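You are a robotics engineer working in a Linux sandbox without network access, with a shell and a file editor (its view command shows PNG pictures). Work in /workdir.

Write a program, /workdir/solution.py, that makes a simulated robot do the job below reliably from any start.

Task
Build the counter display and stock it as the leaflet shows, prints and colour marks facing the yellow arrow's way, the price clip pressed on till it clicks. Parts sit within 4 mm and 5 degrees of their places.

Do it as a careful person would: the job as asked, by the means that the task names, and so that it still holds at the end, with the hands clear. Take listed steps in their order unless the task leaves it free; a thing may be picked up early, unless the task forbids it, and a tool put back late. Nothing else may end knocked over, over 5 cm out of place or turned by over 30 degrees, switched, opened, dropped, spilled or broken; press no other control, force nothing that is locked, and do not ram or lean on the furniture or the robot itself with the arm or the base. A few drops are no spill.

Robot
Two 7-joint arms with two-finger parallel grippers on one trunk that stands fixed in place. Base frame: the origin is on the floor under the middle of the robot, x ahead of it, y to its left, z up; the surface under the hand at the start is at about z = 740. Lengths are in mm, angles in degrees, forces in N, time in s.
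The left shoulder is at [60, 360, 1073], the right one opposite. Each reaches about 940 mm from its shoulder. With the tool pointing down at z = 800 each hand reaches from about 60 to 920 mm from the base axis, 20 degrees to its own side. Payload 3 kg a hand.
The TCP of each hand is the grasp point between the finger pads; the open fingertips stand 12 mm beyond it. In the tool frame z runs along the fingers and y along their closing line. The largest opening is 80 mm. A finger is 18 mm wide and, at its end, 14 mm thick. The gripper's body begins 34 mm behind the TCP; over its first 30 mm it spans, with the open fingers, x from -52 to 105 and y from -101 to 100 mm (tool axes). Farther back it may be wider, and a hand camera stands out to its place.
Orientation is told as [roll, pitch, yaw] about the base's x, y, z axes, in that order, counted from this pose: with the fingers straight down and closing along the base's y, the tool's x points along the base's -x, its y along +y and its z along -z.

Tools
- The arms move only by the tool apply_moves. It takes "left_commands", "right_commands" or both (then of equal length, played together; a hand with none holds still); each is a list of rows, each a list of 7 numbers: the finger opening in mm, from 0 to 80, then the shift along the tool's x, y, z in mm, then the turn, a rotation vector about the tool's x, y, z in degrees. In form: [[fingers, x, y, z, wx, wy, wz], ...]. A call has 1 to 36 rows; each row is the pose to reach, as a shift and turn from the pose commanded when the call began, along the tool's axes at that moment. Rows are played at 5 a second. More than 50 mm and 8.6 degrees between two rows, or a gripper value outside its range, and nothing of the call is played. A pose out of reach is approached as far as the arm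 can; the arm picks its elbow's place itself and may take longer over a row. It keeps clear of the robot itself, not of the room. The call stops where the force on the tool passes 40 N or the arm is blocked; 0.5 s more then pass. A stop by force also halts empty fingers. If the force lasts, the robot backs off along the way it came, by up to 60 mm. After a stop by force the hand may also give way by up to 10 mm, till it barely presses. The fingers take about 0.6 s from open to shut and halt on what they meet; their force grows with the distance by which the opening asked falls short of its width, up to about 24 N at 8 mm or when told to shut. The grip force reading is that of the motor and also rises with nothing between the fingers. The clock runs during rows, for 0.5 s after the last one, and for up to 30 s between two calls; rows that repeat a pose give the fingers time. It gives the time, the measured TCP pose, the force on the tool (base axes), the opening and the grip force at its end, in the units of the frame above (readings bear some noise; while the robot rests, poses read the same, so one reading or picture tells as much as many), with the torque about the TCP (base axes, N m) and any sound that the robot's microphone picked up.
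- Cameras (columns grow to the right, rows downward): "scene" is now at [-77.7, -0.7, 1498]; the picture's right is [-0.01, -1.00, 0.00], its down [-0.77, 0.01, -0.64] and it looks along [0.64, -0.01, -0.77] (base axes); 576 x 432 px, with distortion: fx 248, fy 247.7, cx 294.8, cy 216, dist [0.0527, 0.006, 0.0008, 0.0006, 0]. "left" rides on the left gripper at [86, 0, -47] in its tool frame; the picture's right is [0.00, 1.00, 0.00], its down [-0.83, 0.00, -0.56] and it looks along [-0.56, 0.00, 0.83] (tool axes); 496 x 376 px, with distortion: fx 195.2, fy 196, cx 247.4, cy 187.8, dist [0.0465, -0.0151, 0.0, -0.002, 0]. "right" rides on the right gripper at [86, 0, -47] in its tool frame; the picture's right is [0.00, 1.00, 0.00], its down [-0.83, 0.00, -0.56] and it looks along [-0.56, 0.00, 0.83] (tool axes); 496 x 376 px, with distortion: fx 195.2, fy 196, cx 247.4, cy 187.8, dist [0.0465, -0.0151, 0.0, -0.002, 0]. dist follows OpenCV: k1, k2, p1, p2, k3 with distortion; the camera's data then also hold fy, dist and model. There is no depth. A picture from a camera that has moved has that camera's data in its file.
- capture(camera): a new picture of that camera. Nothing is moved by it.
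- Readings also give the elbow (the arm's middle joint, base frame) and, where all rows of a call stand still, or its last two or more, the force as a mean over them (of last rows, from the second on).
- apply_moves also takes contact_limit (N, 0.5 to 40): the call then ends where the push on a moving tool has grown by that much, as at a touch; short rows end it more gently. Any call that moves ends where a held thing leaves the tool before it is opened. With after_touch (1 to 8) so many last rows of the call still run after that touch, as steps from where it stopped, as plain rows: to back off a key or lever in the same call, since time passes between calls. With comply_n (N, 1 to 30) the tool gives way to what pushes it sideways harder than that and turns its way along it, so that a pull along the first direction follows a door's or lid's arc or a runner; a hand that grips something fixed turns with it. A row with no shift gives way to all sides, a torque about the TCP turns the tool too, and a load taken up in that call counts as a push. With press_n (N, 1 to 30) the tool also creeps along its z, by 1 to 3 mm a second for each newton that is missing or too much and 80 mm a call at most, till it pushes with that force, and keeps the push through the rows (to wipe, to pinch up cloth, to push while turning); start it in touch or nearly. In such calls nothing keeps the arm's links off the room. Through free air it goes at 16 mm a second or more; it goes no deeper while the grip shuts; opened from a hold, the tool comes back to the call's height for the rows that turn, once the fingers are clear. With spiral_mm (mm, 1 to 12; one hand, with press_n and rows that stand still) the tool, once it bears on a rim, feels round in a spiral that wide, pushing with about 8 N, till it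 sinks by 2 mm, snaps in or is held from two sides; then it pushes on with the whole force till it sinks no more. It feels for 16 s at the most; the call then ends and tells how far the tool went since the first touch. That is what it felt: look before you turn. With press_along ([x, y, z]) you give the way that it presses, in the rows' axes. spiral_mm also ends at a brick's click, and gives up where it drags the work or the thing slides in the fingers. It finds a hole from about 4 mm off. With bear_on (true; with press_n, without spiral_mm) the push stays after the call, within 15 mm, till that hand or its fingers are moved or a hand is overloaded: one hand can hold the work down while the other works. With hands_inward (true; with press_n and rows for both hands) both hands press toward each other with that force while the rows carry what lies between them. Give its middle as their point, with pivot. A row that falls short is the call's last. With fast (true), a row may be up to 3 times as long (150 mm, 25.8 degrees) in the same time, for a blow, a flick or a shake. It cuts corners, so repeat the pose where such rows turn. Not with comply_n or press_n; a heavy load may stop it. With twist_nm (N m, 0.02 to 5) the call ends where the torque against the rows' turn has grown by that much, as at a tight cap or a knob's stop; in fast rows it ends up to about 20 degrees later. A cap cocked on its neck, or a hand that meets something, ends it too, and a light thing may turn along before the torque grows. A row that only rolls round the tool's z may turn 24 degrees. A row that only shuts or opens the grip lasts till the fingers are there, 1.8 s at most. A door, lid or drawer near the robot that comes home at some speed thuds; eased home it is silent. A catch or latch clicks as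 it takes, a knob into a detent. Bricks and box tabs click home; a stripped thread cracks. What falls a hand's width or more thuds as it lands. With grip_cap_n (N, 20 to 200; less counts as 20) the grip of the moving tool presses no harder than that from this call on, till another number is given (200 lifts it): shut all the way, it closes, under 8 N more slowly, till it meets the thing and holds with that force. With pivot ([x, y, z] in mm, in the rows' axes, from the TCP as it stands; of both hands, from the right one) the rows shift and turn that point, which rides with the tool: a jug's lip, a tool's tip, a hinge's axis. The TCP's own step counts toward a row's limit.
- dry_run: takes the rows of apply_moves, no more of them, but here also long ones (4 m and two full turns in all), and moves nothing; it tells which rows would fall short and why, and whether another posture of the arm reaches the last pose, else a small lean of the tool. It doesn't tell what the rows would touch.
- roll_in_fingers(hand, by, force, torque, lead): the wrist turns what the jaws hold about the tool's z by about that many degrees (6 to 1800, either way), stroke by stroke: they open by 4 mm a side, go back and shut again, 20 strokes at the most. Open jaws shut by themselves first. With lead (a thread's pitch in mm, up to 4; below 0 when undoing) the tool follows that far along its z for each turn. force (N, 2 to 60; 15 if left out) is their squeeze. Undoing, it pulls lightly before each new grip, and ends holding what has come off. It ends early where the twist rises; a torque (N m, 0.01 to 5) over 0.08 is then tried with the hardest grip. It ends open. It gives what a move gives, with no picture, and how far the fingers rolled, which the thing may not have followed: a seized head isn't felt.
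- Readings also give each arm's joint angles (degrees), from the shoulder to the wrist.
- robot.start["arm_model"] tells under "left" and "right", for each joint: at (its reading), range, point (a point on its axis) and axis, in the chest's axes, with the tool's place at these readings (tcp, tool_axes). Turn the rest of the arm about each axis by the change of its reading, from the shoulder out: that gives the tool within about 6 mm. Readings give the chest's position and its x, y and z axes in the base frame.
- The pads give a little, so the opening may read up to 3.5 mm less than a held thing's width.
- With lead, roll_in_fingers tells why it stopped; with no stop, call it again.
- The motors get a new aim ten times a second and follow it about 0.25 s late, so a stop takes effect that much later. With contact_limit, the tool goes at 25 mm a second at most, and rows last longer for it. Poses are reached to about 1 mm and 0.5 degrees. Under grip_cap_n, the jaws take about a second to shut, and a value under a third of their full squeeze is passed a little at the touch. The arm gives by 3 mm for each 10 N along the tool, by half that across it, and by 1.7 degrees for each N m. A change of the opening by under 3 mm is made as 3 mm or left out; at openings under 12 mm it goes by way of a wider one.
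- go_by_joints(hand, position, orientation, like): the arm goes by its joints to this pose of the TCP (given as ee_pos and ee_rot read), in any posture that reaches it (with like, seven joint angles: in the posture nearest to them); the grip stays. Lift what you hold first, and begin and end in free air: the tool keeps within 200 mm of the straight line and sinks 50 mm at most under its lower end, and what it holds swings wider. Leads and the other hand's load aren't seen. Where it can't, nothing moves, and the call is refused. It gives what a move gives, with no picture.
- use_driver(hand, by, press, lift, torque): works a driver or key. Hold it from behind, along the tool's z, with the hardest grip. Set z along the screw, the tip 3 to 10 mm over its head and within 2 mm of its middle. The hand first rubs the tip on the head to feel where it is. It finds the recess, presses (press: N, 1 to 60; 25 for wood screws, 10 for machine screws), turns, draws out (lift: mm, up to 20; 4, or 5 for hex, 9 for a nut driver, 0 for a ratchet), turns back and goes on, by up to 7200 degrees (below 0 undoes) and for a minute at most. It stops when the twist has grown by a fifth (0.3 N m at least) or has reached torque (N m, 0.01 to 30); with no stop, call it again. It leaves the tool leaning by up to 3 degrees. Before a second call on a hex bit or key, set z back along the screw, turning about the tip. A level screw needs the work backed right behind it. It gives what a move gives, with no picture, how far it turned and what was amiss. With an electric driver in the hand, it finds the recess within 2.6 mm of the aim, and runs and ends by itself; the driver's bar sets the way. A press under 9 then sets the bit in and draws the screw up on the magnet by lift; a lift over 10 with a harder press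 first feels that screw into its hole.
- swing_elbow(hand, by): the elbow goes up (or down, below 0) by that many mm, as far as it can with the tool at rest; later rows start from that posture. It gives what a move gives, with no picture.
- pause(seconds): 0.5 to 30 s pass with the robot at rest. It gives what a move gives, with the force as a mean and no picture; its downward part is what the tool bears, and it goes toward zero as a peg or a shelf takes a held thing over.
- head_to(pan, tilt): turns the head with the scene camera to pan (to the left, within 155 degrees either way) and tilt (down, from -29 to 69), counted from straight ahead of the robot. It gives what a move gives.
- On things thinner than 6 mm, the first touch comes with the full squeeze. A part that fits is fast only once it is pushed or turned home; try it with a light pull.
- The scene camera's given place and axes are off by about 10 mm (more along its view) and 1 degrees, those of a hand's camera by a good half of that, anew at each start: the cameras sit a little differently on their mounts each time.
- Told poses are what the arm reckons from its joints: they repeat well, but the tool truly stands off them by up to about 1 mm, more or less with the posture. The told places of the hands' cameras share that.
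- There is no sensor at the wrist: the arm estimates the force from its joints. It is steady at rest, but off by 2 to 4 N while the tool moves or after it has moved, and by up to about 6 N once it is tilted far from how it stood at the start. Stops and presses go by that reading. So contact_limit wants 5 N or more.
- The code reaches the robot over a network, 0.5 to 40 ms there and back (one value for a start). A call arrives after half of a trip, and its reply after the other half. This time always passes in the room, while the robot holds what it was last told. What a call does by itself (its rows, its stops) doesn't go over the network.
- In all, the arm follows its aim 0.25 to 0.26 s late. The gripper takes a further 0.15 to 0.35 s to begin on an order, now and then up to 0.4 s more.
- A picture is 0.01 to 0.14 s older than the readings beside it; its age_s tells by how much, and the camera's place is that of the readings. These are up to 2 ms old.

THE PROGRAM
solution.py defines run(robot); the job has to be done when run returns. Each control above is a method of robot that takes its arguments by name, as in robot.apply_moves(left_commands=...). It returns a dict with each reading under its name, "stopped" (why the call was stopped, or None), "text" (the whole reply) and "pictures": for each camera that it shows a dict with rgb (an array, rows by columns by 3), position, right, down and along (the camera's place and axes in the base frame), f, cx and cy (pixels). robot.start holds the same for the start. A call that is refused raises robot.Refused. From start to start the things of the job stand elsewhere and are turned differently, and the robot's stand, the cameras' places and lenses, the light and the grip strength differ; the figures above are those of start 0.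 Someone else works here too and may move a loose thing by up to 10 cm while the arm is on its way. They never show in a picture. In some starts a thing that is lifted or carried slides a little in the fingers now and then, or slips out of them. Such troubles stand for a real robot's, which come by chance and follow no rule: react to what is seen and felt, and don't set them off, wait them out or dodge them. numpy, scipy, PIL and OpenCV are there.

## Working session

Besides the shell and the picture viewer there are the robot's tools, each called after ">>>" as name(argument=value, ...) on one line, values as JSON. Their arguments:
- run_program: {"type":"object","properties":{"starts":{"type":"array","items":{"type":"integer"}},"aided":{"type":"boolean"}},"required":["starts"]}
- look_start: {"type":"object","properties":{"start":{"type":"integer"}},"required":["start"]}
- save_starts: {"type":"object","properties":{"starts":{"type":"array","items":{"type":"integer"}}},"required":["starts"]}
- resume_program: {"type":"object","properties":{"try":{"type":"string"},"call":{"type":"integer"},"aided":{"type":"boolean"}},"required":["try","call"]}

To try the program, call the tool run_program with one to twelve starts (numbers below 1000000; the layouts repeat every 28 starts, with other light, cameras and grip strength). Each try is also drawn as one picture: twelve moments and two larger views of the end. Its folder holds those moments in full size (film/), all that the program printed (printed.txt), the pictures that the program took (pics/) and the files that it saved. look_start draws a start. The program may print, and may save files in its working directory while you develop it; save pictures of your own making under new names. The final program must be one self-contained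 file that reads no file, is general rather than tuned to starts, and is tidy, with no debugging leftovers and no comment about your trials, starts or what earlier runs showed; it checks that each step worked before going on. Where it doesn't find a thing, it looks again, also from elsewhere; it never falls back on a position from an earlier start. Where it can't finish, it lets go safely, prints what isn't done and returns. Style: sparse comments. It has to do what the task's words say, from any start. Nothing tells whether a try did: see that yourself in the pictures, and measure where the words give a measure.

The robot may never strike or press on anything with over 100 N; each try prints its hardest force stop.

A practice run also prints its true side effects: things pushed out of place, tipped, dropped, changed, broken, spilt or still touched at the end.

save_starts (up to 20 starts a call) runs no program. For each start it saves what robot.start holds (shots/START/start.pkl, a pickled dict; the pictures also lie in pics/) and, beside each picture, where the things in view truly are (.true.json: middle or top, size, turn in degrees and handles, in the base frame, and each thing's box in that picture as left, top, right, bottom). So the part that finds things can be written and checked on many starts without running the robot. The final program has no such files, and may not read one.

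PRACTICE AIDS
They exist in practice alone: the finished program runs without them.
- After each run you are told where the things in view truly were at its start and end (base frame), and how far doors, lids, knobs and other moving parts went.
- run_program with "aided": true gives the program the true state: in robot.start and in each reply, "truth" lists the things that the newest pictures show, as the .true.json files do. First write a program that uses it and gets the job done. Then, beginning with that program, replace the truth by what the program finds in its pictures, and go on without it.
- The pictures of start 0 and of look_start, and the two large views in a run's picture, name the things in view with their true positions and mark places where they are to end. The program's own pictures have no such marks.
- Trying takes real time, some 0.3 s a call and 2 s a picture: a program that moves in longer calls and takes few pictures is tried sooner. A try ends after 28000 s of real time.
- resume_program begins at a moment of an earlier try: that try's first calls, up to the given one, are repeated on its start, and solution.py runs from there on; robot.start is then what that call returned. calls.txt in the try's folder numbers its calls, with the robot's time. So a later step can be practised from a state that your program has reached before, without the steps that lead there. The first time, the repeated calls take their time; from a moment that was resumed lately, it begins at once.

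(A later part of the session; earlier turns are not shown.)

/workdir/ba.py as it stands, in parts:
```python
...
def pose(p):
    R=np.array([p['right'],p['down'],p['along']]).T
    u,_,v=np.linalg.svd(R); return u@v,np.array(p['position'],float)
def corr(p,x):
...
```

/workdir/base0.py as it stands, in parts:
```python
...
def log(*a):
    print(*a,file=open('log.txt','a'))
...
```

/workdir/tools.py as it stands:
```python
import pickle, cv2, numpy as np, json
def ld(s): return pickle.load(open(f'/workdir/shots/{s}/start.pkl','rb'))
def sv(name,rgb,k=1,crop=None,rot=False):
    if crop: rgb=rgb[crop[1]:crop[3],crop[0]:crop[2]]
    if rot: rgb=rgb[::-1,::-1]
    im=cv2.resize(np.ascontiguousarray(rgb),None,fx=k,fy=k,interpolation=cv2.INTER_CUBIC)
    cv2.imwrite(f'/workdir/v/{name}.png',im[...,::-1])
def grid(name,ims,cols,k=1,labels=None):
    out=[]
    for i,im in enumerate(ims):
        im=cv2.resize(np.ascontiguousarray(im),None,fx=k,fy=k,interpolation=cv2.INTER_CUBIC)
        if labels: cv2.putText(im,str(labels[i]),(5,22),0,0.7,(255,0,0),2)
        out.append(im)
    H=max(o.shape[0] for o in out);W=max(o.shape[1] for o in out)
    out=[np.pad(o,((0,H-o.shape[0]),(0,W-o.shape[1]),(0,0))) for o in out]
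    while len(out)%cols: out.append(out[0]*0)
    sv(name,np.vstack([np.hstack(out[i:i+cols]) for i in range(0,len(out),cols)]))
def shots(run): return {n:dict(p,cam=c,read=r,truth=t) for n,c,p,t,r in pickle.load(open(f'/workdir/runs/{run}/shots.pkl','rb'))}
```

View /workdir/v/a.png

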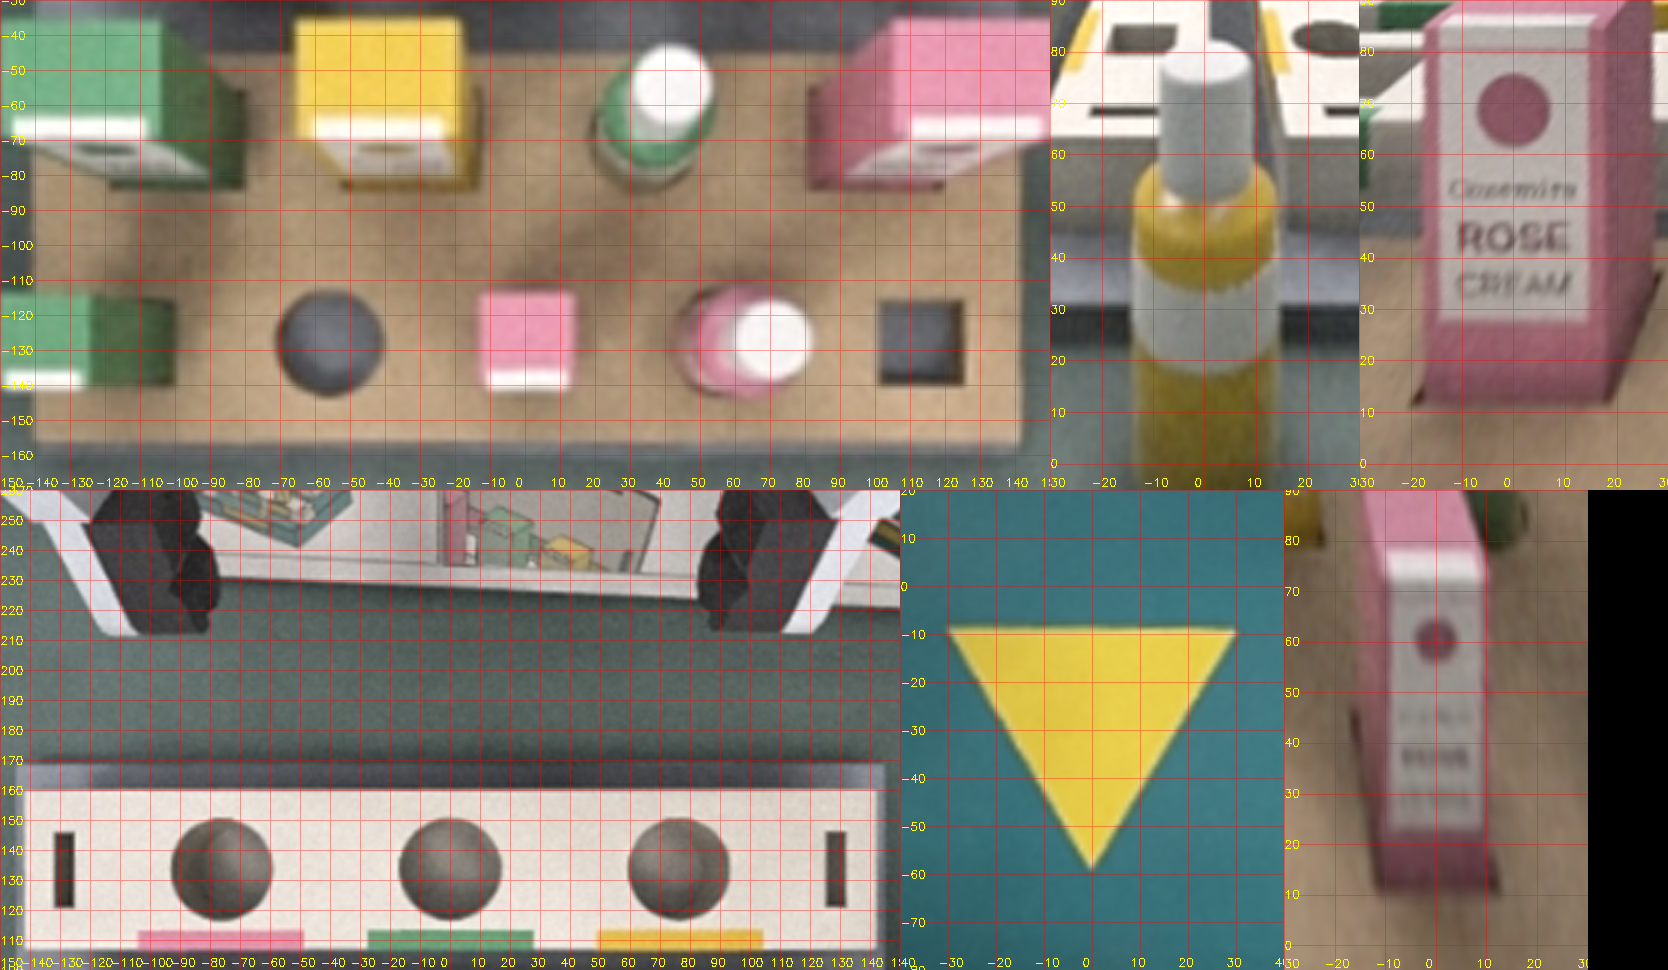

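```bash
mkdir -p /workdir/src; cd /workdir/src; cat > a_geom.py <<'E'
"""Builds the counter display and stocks it as its leaflet shows.

Every part is found by fitting a model of it to the hand cameras' pictures. A part's frame has x to
the right as a customer sees it, y to the back and z up. Lengths are in mm, angles in degrees.
"""
import itertools

import cv2
import numpy as np
from scipy.spatial.transform import Rotation

TABLE = 740.0
PLATE = 9.0
UP = np.array([0.0, 0.0, 1.0])


# ---------------------------------------------------------------- poses

def frame(x=0.0, y=0.0, z=0.0, yaw=0.0, pitch=0.0, roll=0.0):
    cr, cp, cy = np.cos(np.radians([roll, pitch, yaw]))
    sr, sp, sy = np.sin(np.radians([roll, pitch, yaw]))
    return np.array([[cy * cp, cy * sp * sr - sy * cr, cy * sp * cr + sy * sr, x],
                     [sy * cp, sy * sp * sr + cy * cr, sy * sp * cr - cy * sr, y],
                     [-sp, cp * sr, cp * cr, z],
                     [0.0, 0.0, 0.0, 1.0]])


DOWN = np.diag([-1.0, 1.0, -1.0, 1.0])


def tool(x=0.0, y=0.0, z=0.0, yaw=0.0, pitch=0.0, roll=0.0):
    """A hand pose. Yaw is where its camera faces; with pitch the wrist leans that way."""
    return frame(x, y, z, yaw, pitch, roll) @ DOWN


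def inv(pose):
    out = np.eye(4)
    out[:3, :3] = pose[:3, :3].T
    out[:3, 3] = -pose[:3, :3].T @ pose[:3, 3]
    return out


def apply(pose, points):
    return np.asarray(points, float) @ pose[:3, :3].T + pose[:3, 3]


def twist(vector):
    out = np.eye(4)
    out[:3, :3] = cv2.Rodrigues(np.radians(np.asarray(vector[3:], float)))[0]
    out[:3, 3] = vector[:3]
    return out


def untwist(pose):
    return np.r_[pose[:3, 3], Rotation.from_matrix(pose[:3, :3]).as_rotvec(degrees=True)]


def shifted(pose, by):
    out = pose.copy()
    out[:3, 3] += by
    return out


def raised(pose, by):
    return shifted(pose, by * UP)


def at_height(pose, z):
    return raised(pose, z - pose[2, 3])


def heading(vector):
    return float(np.degrees(np.arctan2(vector[1], vector[0])))


def wrap(angle):
    return (angle + 180.0) % 360.0 - 180.0


def apart(a, b):
    """Distance and angle between two poses."""
    step = untwist(inv(a) @ b)
    return np.linalg.norm(step[:3]), np.linalg.norm(step[3:])


def between(a, b, share):
    return a @ twist(untwist(inv(a) @ b) * share)


# ---------------------------------------------------------------- shapes

COLOURS = {
    'table': (85, 105, 98), 'teal': (45, 115, 122), 'white': (225, 220, 212), 'card': (200, 198, 188),
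    'plate': (125, 128, 142), 'wood': (165, 135, 98), 'flute': (100, 85, 70), 'red': (170, 45, 45),
    'pink': (225, 135, 168), 'green': (85, 160, 105), 'yellow': (228, 190, 60), 'hollow': (100, 96, 88),
    'slot': (25, 38, 38), 'clip': (200, 200, 202), 'price': (205, 185, 75), 'paper': (200, 195, 190),
    'hand': (120, 120, 125), 'label': (215, 212, 208)}
MATERIAL = {name: i for i, name in enumerate(COLOURS)}
PALETTE = np.array(list(COLOURS.values()), np.float32)


class Prism:
    """A convex outline drawn out along one axis."""

    def __init__(self, outline, axis, low, high, material, rim=None):
        outline = np.array(outline, float)
        count = len(outline)
        across = [i for i in range(3) if i != axis]
        self.corners = np.zeros((2 * count, 3))
        self.corners[:, across] = np.tile(outline, (2, 1))
        self.corners[:, axis] = np.repeat([low, high], count)
        side = np.roll(outline, -1, 0) - outline
        out = side[:, ::-1] * [1, -1] / np.linalg.norm(side, axis=1)[:, None]
        out *= np.sign(((outline - outline.mean(0)) * out).sum(1))[:, None]
        self.normals = np.zeros((count + 2, 3))
        self.normals[:count, across] = out
        self.normals[count:, axis] = -1, 1
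        self.offsets = np.r_[(out * outline).sum(1), -low, high]
        self.materials = np.array([MATERIAL[rim or material]] * count + [MATERIAL[material]] * 2)
        self.middle = self.corners.mean(0)
        self.radius = np.linalg.norm(self.corners - self.middle, axis=1).max()
        ring = np.arange(count)
        ahead = np.roll(ring, -1)
        self.round = count > 8
        self.edges = [(a, b, a, count) for a, b in zip(ring, ahead)]
        if high - low > 0.3:
            self.edges += [(a + count, b + count, a, count + 1) for a, b in zip(ring, ahead)]
            self.edges += [(b, b + count, a, b) for a, b in zip(ring, ahead)]
        else:
            self.edges = [(a, b, count, count + 1) for a, b in zip(ring, ahead)]


def rectangle(u0, u1, v0, v1):
    return [(u0, v0), (u1, v0), (u1, v1), (u0, v1)]


def circle(u, v, radius, count=24):
    angles = np.arange(count) * 2 * np.pi / count
    radius *= 1 + (np.pi / count) ** 2 / 3
    return np.c_[u + radius * np.cos(angles), v + radius * np.sin(angles)]


def box(x0, x1, y0, y1, z0, z1, material, axis=2, rim=None):
    spans = [sorted(s) for s in ((x0, x1), (y0, y1), (z0, z1))]
    along = spans.pop(axis)
    return Prism(rectangle(*spans[0], *spans[1]), axis, *along, material, rim)


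def decal(outline, axis, level, material, layer=1):
    return Prism(outline, axis, level - 0.04 * layer, level + 0.04 * layer, material)


class Shape:
    """Prisms for what the cameras see, and blocks (x0, x1, y0, y1, z0, z1) for what a hand can hit."""

    def __init__(self, prisms, blocks=None):
        self.prisms = prisms
        if blocks is None:
            blocks = [np.c_[p.corners.min(0), p.corners.max(0)].ravel() for p in prisms]
            blocks = [b for b in blocks if (b[1::2] - b[::2]).min() > 0.5]
        blocks = np.array(blocks, float).reshape(-1, 3, 2)
        self.centres, self.halves = blocks.mean(2), abs(blocks[..., 1] - blocks[..., 0]) / 2
        self.corners = np.vstack([p.corners for p in prisms])
        self.low, self.high = self.corners.min(0), self.corners.max(0)
        self.middle = (self.low + self.high) / 2
        self.radius = np.linalg.norm(self.high - self.middle)
        self.ends = np.array([p.corners[list(e[:2])] for p in prisms for e in p.edges])
        self.faces = np.array([p.normals[list(e[2:])] for p in prisms for e in p.edges])
        self.smooth = np.array([p.round and max(e[2:]) < len(p.normals) - 2 for p in prisms for e in p.edges])


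class Thing:
    def __init__(self, name, shape, pose):
        self.name, self.shape, self.pose = name, shape, pose

    @property
    def middle(self):
        return apply(self.pose, self.shape.middle)

    @property
    def corners(self):
        return apply(self.pose, self.shape.corners)

    def at(self, pose):
        return Thing(self.name, self.shape, pose)


def cast(origin, rays, things):
    """Depth, thing, material and upward part of the normal where unit rays first hit."""
    with np.errstate(divide='ignore', invalid='ignore'):
        depth = np.where(rays[:, 2] < -1e-3, (TABLE - origin[2]) / rays[:, 2], 1e5)
        owner = np.full(len(rays), -1)
        material = np.full(len(rays), MATERIAL['table'])
        facing = np.ones(len(rays))
        for number, thing in enumerate(things):
            start = apply(inv(thing.pose), origin)
            local = rays @ thing.pose[:3, :3]
            near = np.flatnonzero(passes(start, local, thing.shape))
            if not len(near):
                continue
            local = local[near]
            for prism in thing.shape.prisms:
                some = np.flatnonzero(passes(start, local, prism))
                if not len(some):
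                    continue
                slope = local[some] @ prism.normals.T
                reach = (prism.offsets - prism.normals @ start) / (slope + 1e-12)
                entering = np.where(slope < 0, reach, -1e9)
                face, enter = entering.argmax(1), entering.max(1)
                leave = np.where(slope >= 0, reach, 1e9).min(1)
                hit = (enter < leave) & (enter > 0) & (enter < depth[near[some]])
                index, face = near[some[hit]], face[hit]
                depth[index], owner[index], material[index] = enter[hit], number, prism.materials[face]
                facing[index] = prism.normals[face] @ thing.pose[2, :3]
    return depth, owner, material, facing


def passes(start, rays, body):
    to = body.middle - start
    gap = to @ to - body.radius ** 2
    return rays @ to > np.sqrt(gap) if gap > 0 else np.ones(len(rays), bool)


def blocks_of(things):
    centres = np.vstack([apply(t.pose, t.shape.centres) for t in things])
    axes = np.vstack([np.tile(t.pose[:3, :3], (len(t.shape.centres), 1, 1)) for t in things])
    return centres, axes, np.vstack([t.shape.halves for t in things])


def gap_between(first, second, far=40.0):
    """A lower bound of the distance between two sets of blocks; below zero they overlap."""
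    (ca, ra, ha), (cb, rb, hb) = first, second
    ea, eb = (abs(ra) @ ha[..., None])[..., 0], (abs(rb) @ hb[..., None])[..., 0]
    i, j = np.nonzero((abs(ca[:, None] - cb) - ea[:, None] - eb).max(2) < far)
    if not len(i):
        return far
    a, b = ra[i].transpose(0, 2, 1), rb[j].transpose(0, 2, 1)
    axes = np.concatenate([a, b, np.cross(a[:, :, None], b[:, None]).reshape(-1, 9, 3)], 1)
    length = np.linalg.norm(axes, axis=2)
    gaps = (abs(axes @ (ca[i] - cb[j])[..., None]) - abs(axes @ ra[i]) @ ha[i][..., None]
            - abs(axes @ rb[j]) @ hb[j][..., None])[..., 0]
    return min(far, np.where(length > 0.05, gaps / np.maximum(length, 0.05), -1e3).max(1).min())
E
cat > b_models.py <<'E'


# ---------------------------------------------------------------- the parts

SIDE = 111.5
POCKETS = {'pink': -66.0, 'green': 0.0, 'yellow': 66.0}
STEPS = {'lip balm': (-68.5, 36.0), 'serum': (-19.5, 72.0), 'cream': (29.5, 108.0)}
SIZES = {'cream': (36.0, 26.0, 84.0), 'serum': (28.0, 28.0, 78.0), 'lip balm': (22.0, 22.0, 72.0)}


def base_shape(w=117.5, d=109.3, h=36.0, wall=3.0, floor=3.0, inner=104.7, lining=3.0, stop=-82.0,
               arrow=-9.0, point=-59.0, half=30.0):
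    parts = [box(-w, w, -d, d, 0, floor, 'teal'), box(-w, w, -d, wall - d, floor, h, 'teal'),
             box(-w, w, d - wall, d, floor, h, 'teal'),
             decal([(-half, arrow), (half, arrow), (0, point)], 2, floor, 'yellow')]
    for s in (-1, 1):
        parts += [box(s * (w - wall), s * w, wall - d, d - wall, floor, h, 'teal'),
                  box(s * inner, s * (inner + lining), wall - d, d - wall, floor, h, 'white'),
                  box(s * (inner + lining), s * (w - wall), wall - d, stop, floor, h, 'teal'),
                  box(s * (inner + lining), s * (w - wall), stop, d - wall, floor, h - 8, 'slot')]
    return Shape(parts, [(-w, w, -d, d, 0, floor), (-w, w, -d, wall - d, 0, h), (-w, w, d - wall, d, 0, h),
                         (-w, -inner, -d, d, 0, h), (inner, w, -d, d, 0, h)])


def wing_shape(front=-93.3, back=93.3, post=54.0, behind=73.0, top=200.0, ledge=90.0, slot=2.4, low=171.0,
               deep=66.0, tab=10.0, rise=26.0, step=24.5):
    outlines = [rectangle(post, behind, 0, low), rectangle(post, 63.5 - slot, low, top),
                rectangle(63.5 + slot, behind, low, top), rectangle(behind, back, 0, deep),
                rectangle(behind, 82.5 - slot, deep, ledge), rectangle(82.5 + slot, back, deep, ledge)]
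    for y, z in STEPS.values():
        outlines += [rectangle(front if z < 40 else y - step, post if z > 100 else y + 49 - step, 0, z),
                     [(y - tab, z), (y + tab, z), (y + tab, z + rise - 5), (y + tab - 2.5, z + rise),
                      (y - tab + 2.5, z + rise), (y - tab, z + rise - 5)]]
    return Shape([Prism(o, 0, -2, 2, 'teal', 'flute') for o in outlines])


def slotted(height, slot, material, w=123.0, gap=2.4):
    outlines = [rectangle(-w, w, slot, height), rectangle(gap - SIDE, SIDE - gap, 0, slot),
                rectangle(-w, -SIDE - gap, 0, slot), rectangle(SIDE + gap, w, 0, slot)]
    return [Prism(o, 1, -2, 2, material, 'flute') for o in outlines]


def brace_shape(top=56.0, slot=22.0, w=123.0):
    return Shape(slotted(top, slot, 'wood', w))


def header_shape(top=100.0, slot=22.0, w=123.0, notch=92.0, left=64.0, right=86.0, bar=30.0, low=6.0, high=24.0):
    parts = slotted(notch, slot, 'card', w)
    parts += [Prism(rectangle(a, b, notch, top), 1, -2, 2, 'card', 'flute') for a, b in ((-w, left), (right, w))]
    parts += [decal(rectangle(x - bar, x + bar, low, high), 1, -2, colour) for colour, x in POCKETS.items()]
    return Shape(parts)


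def topper_shape(r=28.0, face=-5.5, thick=3.0, back=5.5, w=10.0, roof=-1.0, under=-5.0, foot=-18.0, lip=2.0):
    return Shape([Prism(circle(0, 0, r, 32), 1, face, face + thick, 'red'),
                  box(-w, w, face + thick, back, under, roof, 'red'), box(-w, w, back - lip, back, foot, under, 'red'),
                  decal(rectangle(-18, 18, -10, 10), 1, face, 'letters')],
                 [(-r, r, face, face + thick, -14, 14), (-14, 14, face, face + thick, -r, r),
                  (-21, 21, face, face + thick, -21, 21), (-w, w, face, back, foot, roof)])


def clip_shape(w=55.0, face=-4.7, back=4.7, plate=2.0, lip=2.0, roof=3.0, drop=24.0, short=15.0):
    return Shape([box(-w, w, face, face + plate, -drop, 0, 'clip'), box(-w, w, face + plate, back - lip, -roof, 0, 'clip'),
                  box(-w, w, back - lip, back, -short, 0, 'clip'),
                  decal(rectangle(2 - w, w - 2, 2 - drop, -2), 1, face, 'price')])


def tier_shape(kind, w=123.0, d=23.0, h=26.0, play=1.0, mark=24.0, band=-17.3, slot=3.0, long=11.0):
    width, depth, _ = SIZES[kind]
    parts = [box(-w, w, -d, d, 0, h, 'white')]
    parts += [decal(rectangle(x - slot, x + slot, -long, long), 2, h, 'hollow') for x in (-SIDE, SIDE)]
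    for colour, x in POCKETS.items():
        u, v = width / 2 + play, depth / 2 + play
        parts += [decal(circle(x, 0, u) if kind == 'serum' else rectangle(x - u, x + u, -v, v), 2, h, 'hollow'),
                  decal(rectangle(x - mark, x + mark, -d, band), 2, h, colour),
                  decal(rectangle(x - mark, x + mark, 0, h), 1, -d, colour)]
    return Shape(parts)


def carton_shape(kind, colour, share=0.415, foot=0.325, strip=4.5):
    width, depth, height = SIZES[kind]
    u, v = width * share, depth / 2
    return Shape([box(-width / 2, width / 2, -v, v, 0, height, colour),
                  decal(rectangle(-u, u, height * foot, height), 1, -v, 'label'),
                  decal(circle(0, height * 0.825, width * 0.19, 12), 1, -v, colour, 2),
                  decal(rectangle(-u, u, -v, strip - v), 2, height, 'label')])


def bottle_shape(colour, r=14.0, low=22.0, high=39.0, shoulder=49.0, neck=53.0, cap=9.0, top=78.0):
    rings = [(r, 0, low, colour), (r, low, high, 'label'), (r, high, shoulder, colour),
             (r - 2.5, shoulder, neck, colour), (cap, neck, top, 'label')]
    return Shape([Prism(circle(0, 0, radius), 2, z0, z1, material) for radius, z0, z1, material in rings],
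                 [(-r, r, -r, r, 0, neck), (-cap, cap, -cap, cap, neck, top)])


def goods_shape(kind, colour):
    return bottle_shape(colour) if kind == 'serum' else carton_shape(kind, colour)


CARD_SLOTS = {'brace': -35.0, 'header': 0.0, 'near wing': 35.0, 'far wing': 70.0}


def rack_shape(w=138.5, front=-130.0, back=100.0, fin=-90.5, thick=1.5, left=-6.0, right=114.0, high=26.0,
               stand=-80.5, tall=30.0, comb=52.0, wide=8.0, teeth=15.0):
    parts = [box(-w, w, front, back, -PLATE, 0, 'plate'), box(left, right, fin - thick, fin + thick, 0, high, 'wood'),
             box(stand - 30, stand + 30, fin - thick, fin + thick, 0, tall, 'wood')]
    slots = [-52.0, *CARD_SLOTS.values(), 87.0]
    for x in (-comb, comb):
        parts += [box(x - wide, x + wide, a + 2.5, b - 2.5, 0, teeth, 'wood') for a, b in zip(slots, slots[1:])]
    return Shape(parts)


def tray_shape(w=145.0, front=-160.0, back=169.0, u=141.0, near=-156.0, far=-45.0, h=10.5):
    return Shape([box(-w, w, front, back, -PLATE, 0, 'plate'), box(-u, u, near, far, 0, h, 'wood')])


def leaflet_shape(w=165.0, h=260.0):
    return Shape([box(-w, w, 0, 3, 0, h, 'paper')])


def hand_shape(opening):
    """A hand with its wrist and camera, in the tool's frame."""
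    blocks = [(-23, 23, -102, 102, -70, -34), (-28, 28, -99, 99, -125, -70), (-53, -23, -18, 18, -84, -44),
              (23, 80, -7, 7, -100, -68), (70, 114, -19, 19, -86, -47), (-50, 50, -50, 50, -190, -110),
              (-62, 62, -100, 100, -150, -118), (-70, 70, -70, 70, -290, -190)]
    parts = [box(*b, 'hand') for b in blocks[:3] + blocks[5:]]
    for s in (-1, 1):
        y = opening / 2
        parts += [box(-9, 9, s * y, s * (y + 14), -7, 12, 'hand'),
                  Prism([(s * (y + a), z) for a, z in ((6, -7), (15, -7), (27, -34), (12, -34))], 0, -11, 11, 'hand')]
        blocks += [(-9, 9, s * y, s * (y + 14), -5, 12), (-10, 10, s * y, s * (y + 17), -13, -5),
                   (-11, 11, s * (y + 5), s * (y + 22), -23, -13), (-11, 11, s * (y + 5), s * (y + 27), -34, -23)]
    return Shape(parts, blocks)
E
sed -i "s/'hand': (120, 120, 125), 'label': (215, 212, 208)}/'hand': (120, 120, 125), 'label': (215, 212, 208), 'letters': (190, 130, 130)}/" a_geom.py
cat > c_vision.py <<'E'


# ---------------------------------------------------------------- pictures

def shade(material, facing):
    return PALETTE[material] * (0.62 + 0.38 * np.clip(facing, -0.3, 1))[:, None]


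class View:
    """A picture with its camera's pose and the hands that stood in front of it."""

    def __init__(self, picture, camera, mount, hands):
        axes = np.array([picture['right'], picture['down'], picture['along']], float).T
        left, _, right = np.linalg.svd(axes)
        self.told = np.eye(4)
        self.told[:3, :3], self.told[:3, 3] = left @ right, picture['position']
        self.pose = self.told @ mount
        self.camera, self.hands = camera, hands
        self.focal = np.array([picture['f'], picture.get('fy', picture['f'])])
        self.centre = np.array([picture['cx'], picture['cy']])
        self.lens = np.array(picture.get('dist', np.zeros(5)), float)
        self.image = np.asarray(picture['rgb'], np.float32)
        self.size = np.array(self.image.shape[1::-1])
        self.image = self.image * self.gain()
        self.maps = {}

    def gain(self):
        """Brings the table top to its usual colour."""
        pixels = np.mgrid[4:self.size[0]:6, 4:self.size[1]:6].reshape(2, -1).T
        rays = self.rays(pixels)
        depth, owner, _, _ = cast(self.pose[:3, 3], rays, self.hands)
        x, y, _ = (self.pose[:3, 3] + rays * depth[:, None]).T
        seen = cv2.blur(self.image, (3, 3))[pixels[:, 1], pixels[:, 0]] + 1
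        table = PALETTE[MATERIAL['table']]
        tint = np.log(seen / table)
        level = tint.mean(1)
        tint -= level[:, None]
        weight = (owner < 0) & (x > 200) & (x < 1000) & (abs(y) < 750) & (level > -0.9) & (level < 0.45)
        if weight.sum() < 30:
            return np.ones(3, np.float32)
        tint, level = tint[weight], level[weight]
        tries = tint[::max(1, len(tint) // 150)]
        votes = np.exp(-((tint[:, None] - tries) ** 2).sum(2) / 0.002).sum(0) * np.exp(-(tries ** 2).sum(1) / 0.06)
        close = ((tint - tries[votes.argmax()]) ** 2).sum(1) < 0.003
        return np.exp(-np.median(tint[close], 0) - np.percentile(level[close], 60)).astype(np.float32)

    def distort(self, xy):
        k1, k2, p1, p2, k3 = self.lens
        x, y = xy[..., 0], xy[..., 1]
        r = np.minimum(x * x + y * y, 3.5)
        k = 1 + r * (k1 + r * (k2 + r * k3))
        return np.stack([x * k + 2 * p1 * x * y + p2 * (r + 2 * x * x),
                         y * k + 2 * p2 * x * y + p1 * (r + 2 * y * y)], -1)

    def project(self, points, pose=None):
        local = apply(inv(self.pose if pose is None else pose), points)
        xy = np.where(local[..., 2:] > 8, local[..., :2] / np.maximum(local[..., 2:], 8), 9.0)
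        return self.distort(np.clip(xy, -9, 9)) * self.focal + self.centre

    def rays(self, pixels):
        seen = (pixels - self.centre) / self.focal
        xy = seen.copy()
        for _ in range(5):
            xy += seen - self.distort(xy)
        rays = np.c_[xy, np.ones(len(xy))] @ self.pose[:3, :3].T
        return rays / np.linalg.norm(rays, axis=1)[:, None]

    def inside(self, pixels, border=2):
        return ((pixels >= border) & (pixels <= self.size - 1 - border)).all(-1)

    def sample(self, pixels, image=None):
        pixels = np.ascontiguousarray(pixels, np.float32)
        return cv2.remap(self.image if image is None else image, pixels, None, cv2.INTER_CUBIC,
                         borderMode=cv2.BORDER_REPLICATE)


class Edges:
    """Points on the edges that some things should show in a view, and the steps in colour found near them."""

    PITCH = 0.5

    def __init__(self, view, things, others, radius, spacing=3.5):
        self.view = view
        eye = view.pose[:3, 3]
        found = [self.points_of(thing, eye, spacing) for thing in things]
        owner = np.concatenate([np.full(len(f[0]), i) for i, f in enumerate(found)])
        local, along, edge, share = (np.concatenate([f[i] for f in found]) for i in range(4))
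        points = np.vstack([apply(t.pose, f[0]) for t, f in zip(things, found)])
        pixels = view.project(points)
        tangent = view.project(points + 0.5 * along) - pixels
        normal = tangent[:, ::-1] * [1, -1] / (np.linalg.norm(tangent, axis=1)[:, None] + 1e-9)
        keep = np.flatnonzero(view.inside(pixels, 5))
        probes = pixels[keep] + np.array([0, -0.9, 0.9, -3, 3])[:, None, None] * normal[keep]
        depth, _, material, facing = (a.reshape(5, -1) for a in cast(
            eye, view.rays(probes.reshape(-1, 2)), [*things, *others, *view.hands]))
        before, after = shade(material[1], facing[1]), shade(material[2], facing[2])
        step = np.linalg.norm(after - before, axis=1)
        good = ((depth[0] > np.linalg.norm(points[keep] - eye, axis=1) - 0.8) & (step > 22)
                & (material != MATERIAL['hand']).all(0))
        keep, before, after, step = keep[good], before[good], after[good], step[good]
        order = np.unique(np.c_[np.round(pixels[keep] / 0.8), owner[keep]], axis=0, return_index=True)[1]
        keep, before, after, step = keep[order], before[order], after[order], step[order]
        self.owner, self.local, self.pixels, self.normal = owner[keep], local[keep], pixels[keep], normal[keep]
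        self.edge, self.share = edge[keep], share[keep]
        self.find_steps(before, after, step, radius)

    def points_of(self, thing, eye, spacing):
        shape = thing.shape
        start, span = shape.ends[:, 0], shape.ends[:, 1] - shape.ends[:, 0]
        to_eye = apply(inv(thing.pose), eye) - start
        front = (shape.faces @ to_eye[..., None])[..., 0] > 0
        ends = np.clip(self.view.project(apply(thing.pose, shape.ends)), -300, 800)
        length = np.linalg.norm(ends[:, 1] - ends[:, 0], axis=1)
        counts = np.where(np.where(shape.smooth, front[:, 0] != front[:, 1], front.any(1)),
                          np.floor(length / spacing + np.arange(len(length)) * 0.618 % 1), 0).astype(int)
        edge = np.repeat(np.arange(len(counts)), counts)
        share = (np.arange(len(edge)) - np.repeat(np.cumsum(counts) - counts, counts) + 0.5) / counts[edge]
        along = span[edge] / np.linalg.norm(span[edge], axis=1)[:, None]
        return start[edge] + share[:, None] * span[edge], along @ thing.pose[:3, :3].T, edge, share

    def find_steps(self, before, after, step, radius):
        half = int(np.ceil(radius / self.PITCH)) + 6
        offsets = np.arange(-half, half + 1) * self.PITCH
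        self.offsets = offsets[5:-5]
        if not len(step):
            self.strength = self.place = np.zeros((0, len(self.offsets)))
            return
        line = self.pixels[:, None] + offsets[:, None] * self.normal[:, None]
        aside = self.normal[:, None, ::-1] * [1, -1]
        profile = sum(self.view.sample(line + k * aside) for k in (-1, 0, 1)) / 3
        way = (after - before) / step[:, None]
        slope = cv2.filter2D((profile @ way[..., None])[..., 0].astype(np.float32), -1,
                             np.array([[-0.25, -0.5, 0, 0.5, 0.25]], np.float32))
        left, peak, right = slope[:, 4:-6], slope[:, 5:-5], slope[:, 6:-4]
        alike = likeness(profile[:, 2:-8], before[:, None]) * likeness(profile[:, 8:-2], after[:, None])
        strength = np.clip((peak - 2.5) / (0.2 * step[:, None] + 2), 0, 1) * (0.25 + 0.75 * np.sqrt(alike))
        self.strength = np.where((peak > left) & (peak >= right) & self.view.inside(line[:, 5:-5]), strength, 0)
        self.place = self.offsets + self.PITCH * np.clip(
            (right - left) / (2 * np.maximum(2 * peak - left - right, 1e-3)), -0.5, 0.5)


def likeness(seen, expected, tolerance=0.3):
    """How well colours agree, mostly by their tint."""
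    ratio = np.log((np.maximum(seen, 0) + 15) / (expected + 15))
    level = ratio.mean(-1)
    return np.exp(-((ratio - level[..., None]) ** 2).sum(-1) / tolerance ** 2 - (level / 0.9) ** 2)


class Free:
    """A small motion that a fit may give to things or views: about one frame, or each about its own."""

    def __init__(self, members, sigma, about=None):
        self.members, self.about = list(members), about
        self.axes = np.flatnonzero(sigma)
        self.sigma = np.array(sigma, float)[self.axes]
        self.value = np.zeros(6)
        self.spread = np.array(sigma, float)

    def move(self, pose, value):
        if self.about is None:
            return pose @ twist(value)
        return self.about @ twist(value) @ inv(self.about) @ pose


def on_table(things, shift, turn, about=None):
    return Free(things, [shift, shift, 0, 0, 0, turn], frame(*(things[0].middle if about is None else about)))


def fit(views, things, frees, others=(), radii=(8, 3), tries=400):
    """Moves the frees' members till the things' edges lie on the pictures'. Gives each thing's support."""
    others = [t for t in others if t not in things]
    first = {m: m.pose for m in [*views, *things, *(m for f in frees for m in f.members)]}
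    slots = np.cumsum([0] + [len(f.axes) for f in frees])
    sigma = np.concatenate([f.sigma for f in frees] + [[]])

    def pose_of(member, state):
        pose = first[member]
        for free, start in zip(frees, slots):
            if member in free.members:
                value = np.zeros(6)
                value[free.axes] = (state * sigma)[start:start + len(free.axes)]
                pose = free.move(pose, value)
        return pose

    def slopes(edges, state):
        out = np.zeros((len(edges.owner), len(state)))
        for number in np.unique(edges.owner):
            rows, thing = np.flatnonzero(edges.owner == number), things[number]
            for free, start in zip(frees, slots):
                if thing in free.members or edges.view in free.members:
                    for k in range(start, start + len(free.axes)):
                        nudged = state.copy()
                        nudged[k] += 0.02 / sigma[k]
                        pixels = edges.view.project(apply(pose_of(thing, nudged), edges.local[rows]),
                                                    pose_of(edges.view, nudged))
                        out[rows, k] = ((pixels - edges.pixels[rows]) * edges.normal[rows]).sum(1) * sigma[k] / 0.02
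        return out

    state = np.zeros(len(sigma))
    for stage, radius in enumerate(radii):
        sets = [Edges(view, things, others, radius, 5 if radius > 6 else 3.5) for view in views]
        strength, place = np.vstack([e.strength for e in sets]), np.vstack([e.place for e in sets])
        jacobian = np.vstack([slopes(e, state) for e in sets])
        starts = [np.zeros(len(state))]
        if stage == 0 and tries and len(state) and len(strength):
            starts += promising(jacobian, strength, tries)
        step, match, information = max((settle(jacobian, strength, place, state, s, radius) for s in starts),
                                       key=lambda r: r[1].sum() - 2 * ((state + r[0]) ** 2).sum())
        state = state + step
        for member in first:
            member.pose = pose_of(member, state)
    spread = np.sqrt(np.diag(np.linalg.inv(information))) * sigma
    for free, start in zip(frees, slots):
        free.value[free.axes] = (state * sigma)[start:start + len(free.axes)]
        free.spread[free.axes] = spread[start:start + len(free.axes)]
    owner = np.concatenate([e.owner for e in sets])
    return {t: (match[owner == i].sum() / ((owner == i).sum() + 3), int((owner == i).sum()))
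            for i, t in enumerate(things)}


def promising(jacobian, strength, tries):
    """The few random steps that bring most edges near a step in colour."""
    some = slice(None, None, 1 + len(strength) // 500)
    wide = cv2.blur(cv2.dilate(strength[some].astype(np.float32), np.ones((1, 5))), (3, 1))
    wide = np.pad(wide, ((0, 0), (1, 1)))
    random = np.random.default_rng(0)
    steps = random.normal(size=(tries, jacobian.shape[1]))
    for scale in (0.3, 0.12, 0):
        index = np.clip(np.rint(steps @ jacobian[some].T / Edges.PITCH) + wide.shape[1] // 2, 0, wide.shape[1] - 1)
        best = steps[np.argsort(-wide[np.arange(len(wide)), index.astype(int)].sum(1))[:8]]
        steps = np.vstack([best, np.repeat(best, tries // 16, 0)
                           + scale * random.normal(size=(tries // 16 * 8, best.shape[1]))])
    return list(best[[0, 4]])


def settle(jacobian, strength, place, state, step, radius):
    order = np.argsort(-strength, axis=1)[:, :5]
    strength, place = np.take_along_axis(strength, order, 1), np.take_along_axis(place, order, 1)
    information = np.eye(len(state))
    for width in np.r_[np.geomspace(1.5 if step.any() else radius / 2, 0.6, 7), 0.6, 0.6, 0.6]:
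        weight = strength * np.exp(-0.5 * ((place - (jacobian @ step)[:, None]) / width) ** 2)
        total = weight.sum(1)
        goal = (weight * place).sum(1) / (total + 1e-9)
        weighted = jacobian * (total / (total + 0.25) / (width ** 2 + 0.6))[:, None]
        information = weighted.T @ jacobian + np.eye(len(state))
        step = np.linalg.solve(information, weighted.T @ goal - state)
    near = np.exp(-0.5 * ((place - (jacobian @ step)[:, None]) / 0.8) ** 2)
    return step, (strength * near).max(1, initial=0), information
E
cd /workdir; cat > dev.py <<'E'
import glob, pickle, time, json
from tools import sv, grid, shots, ld
for f in sorted(glob.glob('/workdir/src/[a-y]_*.py')): exec(compile(open(f).read(),f,'exec'))
np.set_printoptions(precision=2,suppress=True,linewidth=170)
def tpose(r,h): return frame(*r[h+'_ee_pos'],*r[h+'_ee_rot'][::-1])@DOWN
def mkview(p,mount=None,read=None,cam=None):
    r=read or p['read']; cam=cam or p['cam']
    hands=[Thing(h,hand_shape(r[h+'_grip_width']),tpose(r,h)) for h in('left','right')]
    return View(p,cam,np.eye(4) if mount is None else mount,hands)
def overlay(v,things,others=(),k=2,crop=None,flip=True):
    e=Edges(v,things,[o for o in others if o not in things],3,2.0)
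    im=cv2.resize(np.clip(v.image,0,255).astype('u1'),None,fx=k,fy=k,interpolation=cv2.INTER_CUBIC)
    m=(e.strength*np.exp(-.5*(e.place/.8)**2)).max(1,initial=0)
    for p,q in zip(e.pixels,m): cv2.circle(im,tuple(int(round(c)) for c in (p+.5)*k-.5),0 if k<3 else 1,(0,255,0) if q>.3 else (255,0,0),-1)
    if crop is not None: im=im[int(crop[1]*k):int(crop[3]*k),int(crop[0]*k):int(crop[2]*k)]
    return im[::-1,::-1] if flip and v.camera!='scene' else im
def render(v,things):
    px=np.mgrid[0:v.size[1],0:v.size[0]].reshape(2,-1).T[:,::-1].astype(float)
    d,o,m,f=cast(v.pose[:3,3],v.rays(px),things+v.hands)
    return shade(m,f).reshape(v.size[1],v.size[0],3).astype('u1'),m.reshape(v.size[::-1]),f.reshape(v.size[::-1])
def pstr(P):
    r=Rotation.from_matrix(P[:3,:3]).as_euler('xyz',degrees=True)
    return '(%.1f %.1f %.1f | yaw %.2f p %.2f r %.2f)'%(*P[:3,3],r[2],r[1],r[0])
def fitdims(builder,kw,things,views,others,iters=3,prior=1.5):
    """fit builder's keyword dims given poses"""
    kw=dict(kw); names=list(kw)
    for it in range(iters):
        sh=[builder(i,**kw) for i in range(len(things))]
        for t,s in zip(things,sh): t.shape=s
        sets=[Edges(v,things,[o for o in others if o not in things],4,2.5) for v in views]
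        J=[]
        alt=[[builder(i,**dict(kw,**{n:kw[n]+ (.002 if abs(kw[n])<1 and kw[n]!=0 else .05)})) for i in range(len(things))] for n in names]
        for e in sets:
            j=np.zeros((len(e.owner),len(names)))
            for i,t in enumerate(things):
                r=e.owner==i
                for k in range(len(names)):
                    en=alt[k][i].ends[e.edge[r]]; P=en[:,0]+e.share[r,None]*(en[:,1]-en[:,0])
                    j[r,k]=((e.view.project(apply(t.pose,P))-e.pixels[r])*e.normal[r]).sum(1)/.05*prior
            J.append(j)
        st,m,inf=settle(np.vstack(J),np.vstack([e.strength for e in sets]),np.vstack([e.place for e in sets]),np.zeros(len(names)),np.zeros(len(names)),3)
        for n,s in zip(names,st): kw[n]+=s*prior*(.04 if abs(kw[n])<1 and kw[n]!=0 else 1)
    for i,t in enumerate(things): t.shape=builder(i,**kw)
    print(things[0].name,', '.join('%s=%.2f(%.2f)'%(n,kw[n],s) for n,s in zip(names,np.sqrt(np.diag(np.linalg.inv(inf)))*prior)),'match %.2f'%m.mean())
    return kw
def defaults(f):
    import inspect
    return {k:p.default for k,p in inspect.signature(f).parameters.items() if p.default is not inspect._empty}
E
cat > t1.py <<'E'
from dev import *
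S=shots('005_start0'); CAL=pickle.load(open('cal0.pkl','rb'))
V={n:mkview(p,twist(CAL[p['cam']])) for n,p in S.items() if n[0]!='f'}
Rk=frame(475,325,749,-7); Tr=frame(496,-260,749,-90)
W=[Thing('base',base_shape(),frame(482,32,740,-92)),Thing('rack',rack_shape(),Rk),Thing('header',header_shape(),Rk),Thing('brace',brace_shape(),Rk@frame(0,-35)),
 Thing('wing',wing_shape(),Rk@frame(0,35,0,-90)),Thing('wing2',wing_shape(),Rk@frame(0,70,0,-90)),Thing('topper',topper_shape(),frame(384,245,785,-7)),Thing('tray',tray_shape(),Tr),
 Thing('clip',clip_shape(),Rk@frame(29,-158,-4.3,-3+180)@frame(roll=-90)@frame(yaw=180))]
W[-1].pose=Rk@frame(29,-158,-4.3,-3,0,90)
for i,k in enumerate(('cream','lip balm','serum')): W.append(Thing(k+' tier',tier_shape(k),Tr@frame(0,66*i)))
for k,c,p in (('cream','green',Tr@frame(-99,-70)),('cream','yellow',Tr@frame(-33,-70)),('cream','pink',Tr@frame(99,-70)),('serum','green',Tr@frame(33,-70)),('serum','pink',Tr@frame(56,-128)),('serum','yellow',frame(584,-431,740)),('lip balm','green',Tr@frame(-112,-128)),('lip balm','pink',Tr@frame(0,-128)),('lip balm','yellow',frame(395,-436,740,140))):
    W.append(Thing(k+' '+c,goods_shape(k,c),p))
N={t.name:t for t in W}
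if __name__=='__main__':
    t=time.time()
    for cam in 'lr':
        vs=[v for n,v in V.items() if n[0]==cam]
        ths=W[:9] if cam=='l' else [W[0],W[7]]+W[9:]
        fr=[Free(vs,[3,3,3,.3,.3,.3])]+[on_table([t],2,1) for t in ths]
        q=fit(vs,ths,fr,W,radii=(4,2.5),tries=0)
        print(CAL[vs[0].camera],fr[0].value,fr[0].spread,time.time()-t)
        for th in ths: print(th.name,pstr(th.pose),'%.2f %d'%q[th])
    pickle.dump(({n:v.pose for n,v in V.items()},{t.name:t.pose for t in W}),open('t1.pkl','wb'))
    grid('a',[overlay(V[n],W) for n in('l16','l17','r1','r14')],2)
E
python3 t1.py
```

```text
[-2.66  1.4   4.05 -0.25  0.49  0.07] [-0.31  0.72 -0.7   0.05  0.04  0.02] [0.02 0.02 0.02 0.01 0.01 0.01] 2.885535717010498
base (481.5 32.2 740.0 | yaw -92.26 p 0.00 r 0.00) 0.41 16648
rack (474.2 324.7 749.0 | yaw -7.12 p 0.00 r 0.00) 0.49 8615
header (474.1 324.2 749.0 | yaw -7.13 p 0.00 r 0.00) 0.41 3065
brace (469.7 289.4 749.0 | yaw -7.14 p 0.00 r 0.00) 0.41 2382
wing (478.9 359.0 749.0 | yaw -97.13 p 0.00 r 0.00) 0.35 1952
wing2 (483.3 393.4 749.0 | yaw -97.33 p 0.00 r 0.00) 0.45 2158
topper (383.9 245.0 785.0 | yaw -7.21 p 0.00 r 0.00) 0.39 1818
tray (495.1 -260.5 749.0 | yaw -89.86 p 0.00 r 0.00) 0.59 2382
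clip (484.6 163.7 744.7 | yaw -10.08 p 0.00 r 90.00) 0.53 2237
[ 0.66 -9.04  0.66  0.47  0.09  0.37] [ 0.15 -0.29  0.34  0.   -0.01  0.  ] [0.03 0.03 0.02 0.01 0.01 0.  ] 5.262784481048584
base (482.4 32.3 740.0 | yaw -92.17 p 0.00 r 0.00) 0.46 7297
tray (495.0 -259.9 749.0 | yaw -89.98 p 0.00 r 0.00) 0.53 7399
cream tier (495.9 -259.9 749.0 | yaw -90.01 p 0.00 r 0.00) 0.70 6375
lip balm tier (562.0 -259.9 749.0 | yaw -89.98 p 0.00 r 0.00) 0.72 5602
serum tier (628.1 -259.9 749.0 | yaw -89.98 p 0.00 r 0.00) 0.74 4939
cream green (425.7 -160.9 749.0 | yaw -89.97 p 0.00 r 0.00) 0.66 1104
cream yellow (425.8 -226.8 749.0 | yaw -89.81 p 0.00 r 0.00) 0.56 1190
cream pink (425.8 -358.9 749.0 | yaw -89.97 p 0.00 r 0.00) 0.70 1797
serum green (426.1 -292.7 749.0 | yaw -89.84 p 0.00 r 0.00) 0.28 1846
serum pink (367.9 -316.0 749.0 | yaw -90.02 p 0.00 r 0.00) 0.27 1832
serum yellow (583.9 -431.2 740.0 | yaw -0.09 p 0.00 r 0.00) 0.26 2039
lip balm green (367.8 -147.9 749.0 | yaw -89.87 p 0.00 r 0.00) 0.69 792
lip balm pink (367.8 -259.9 749.0 | yaw -89.90 p 0.00 r 0.00) 0.65 988
lip balm yellow (394.9 -435.7 740.0 | yaw 140.04 p 0.00 r 0.00) 0.53 1695
```

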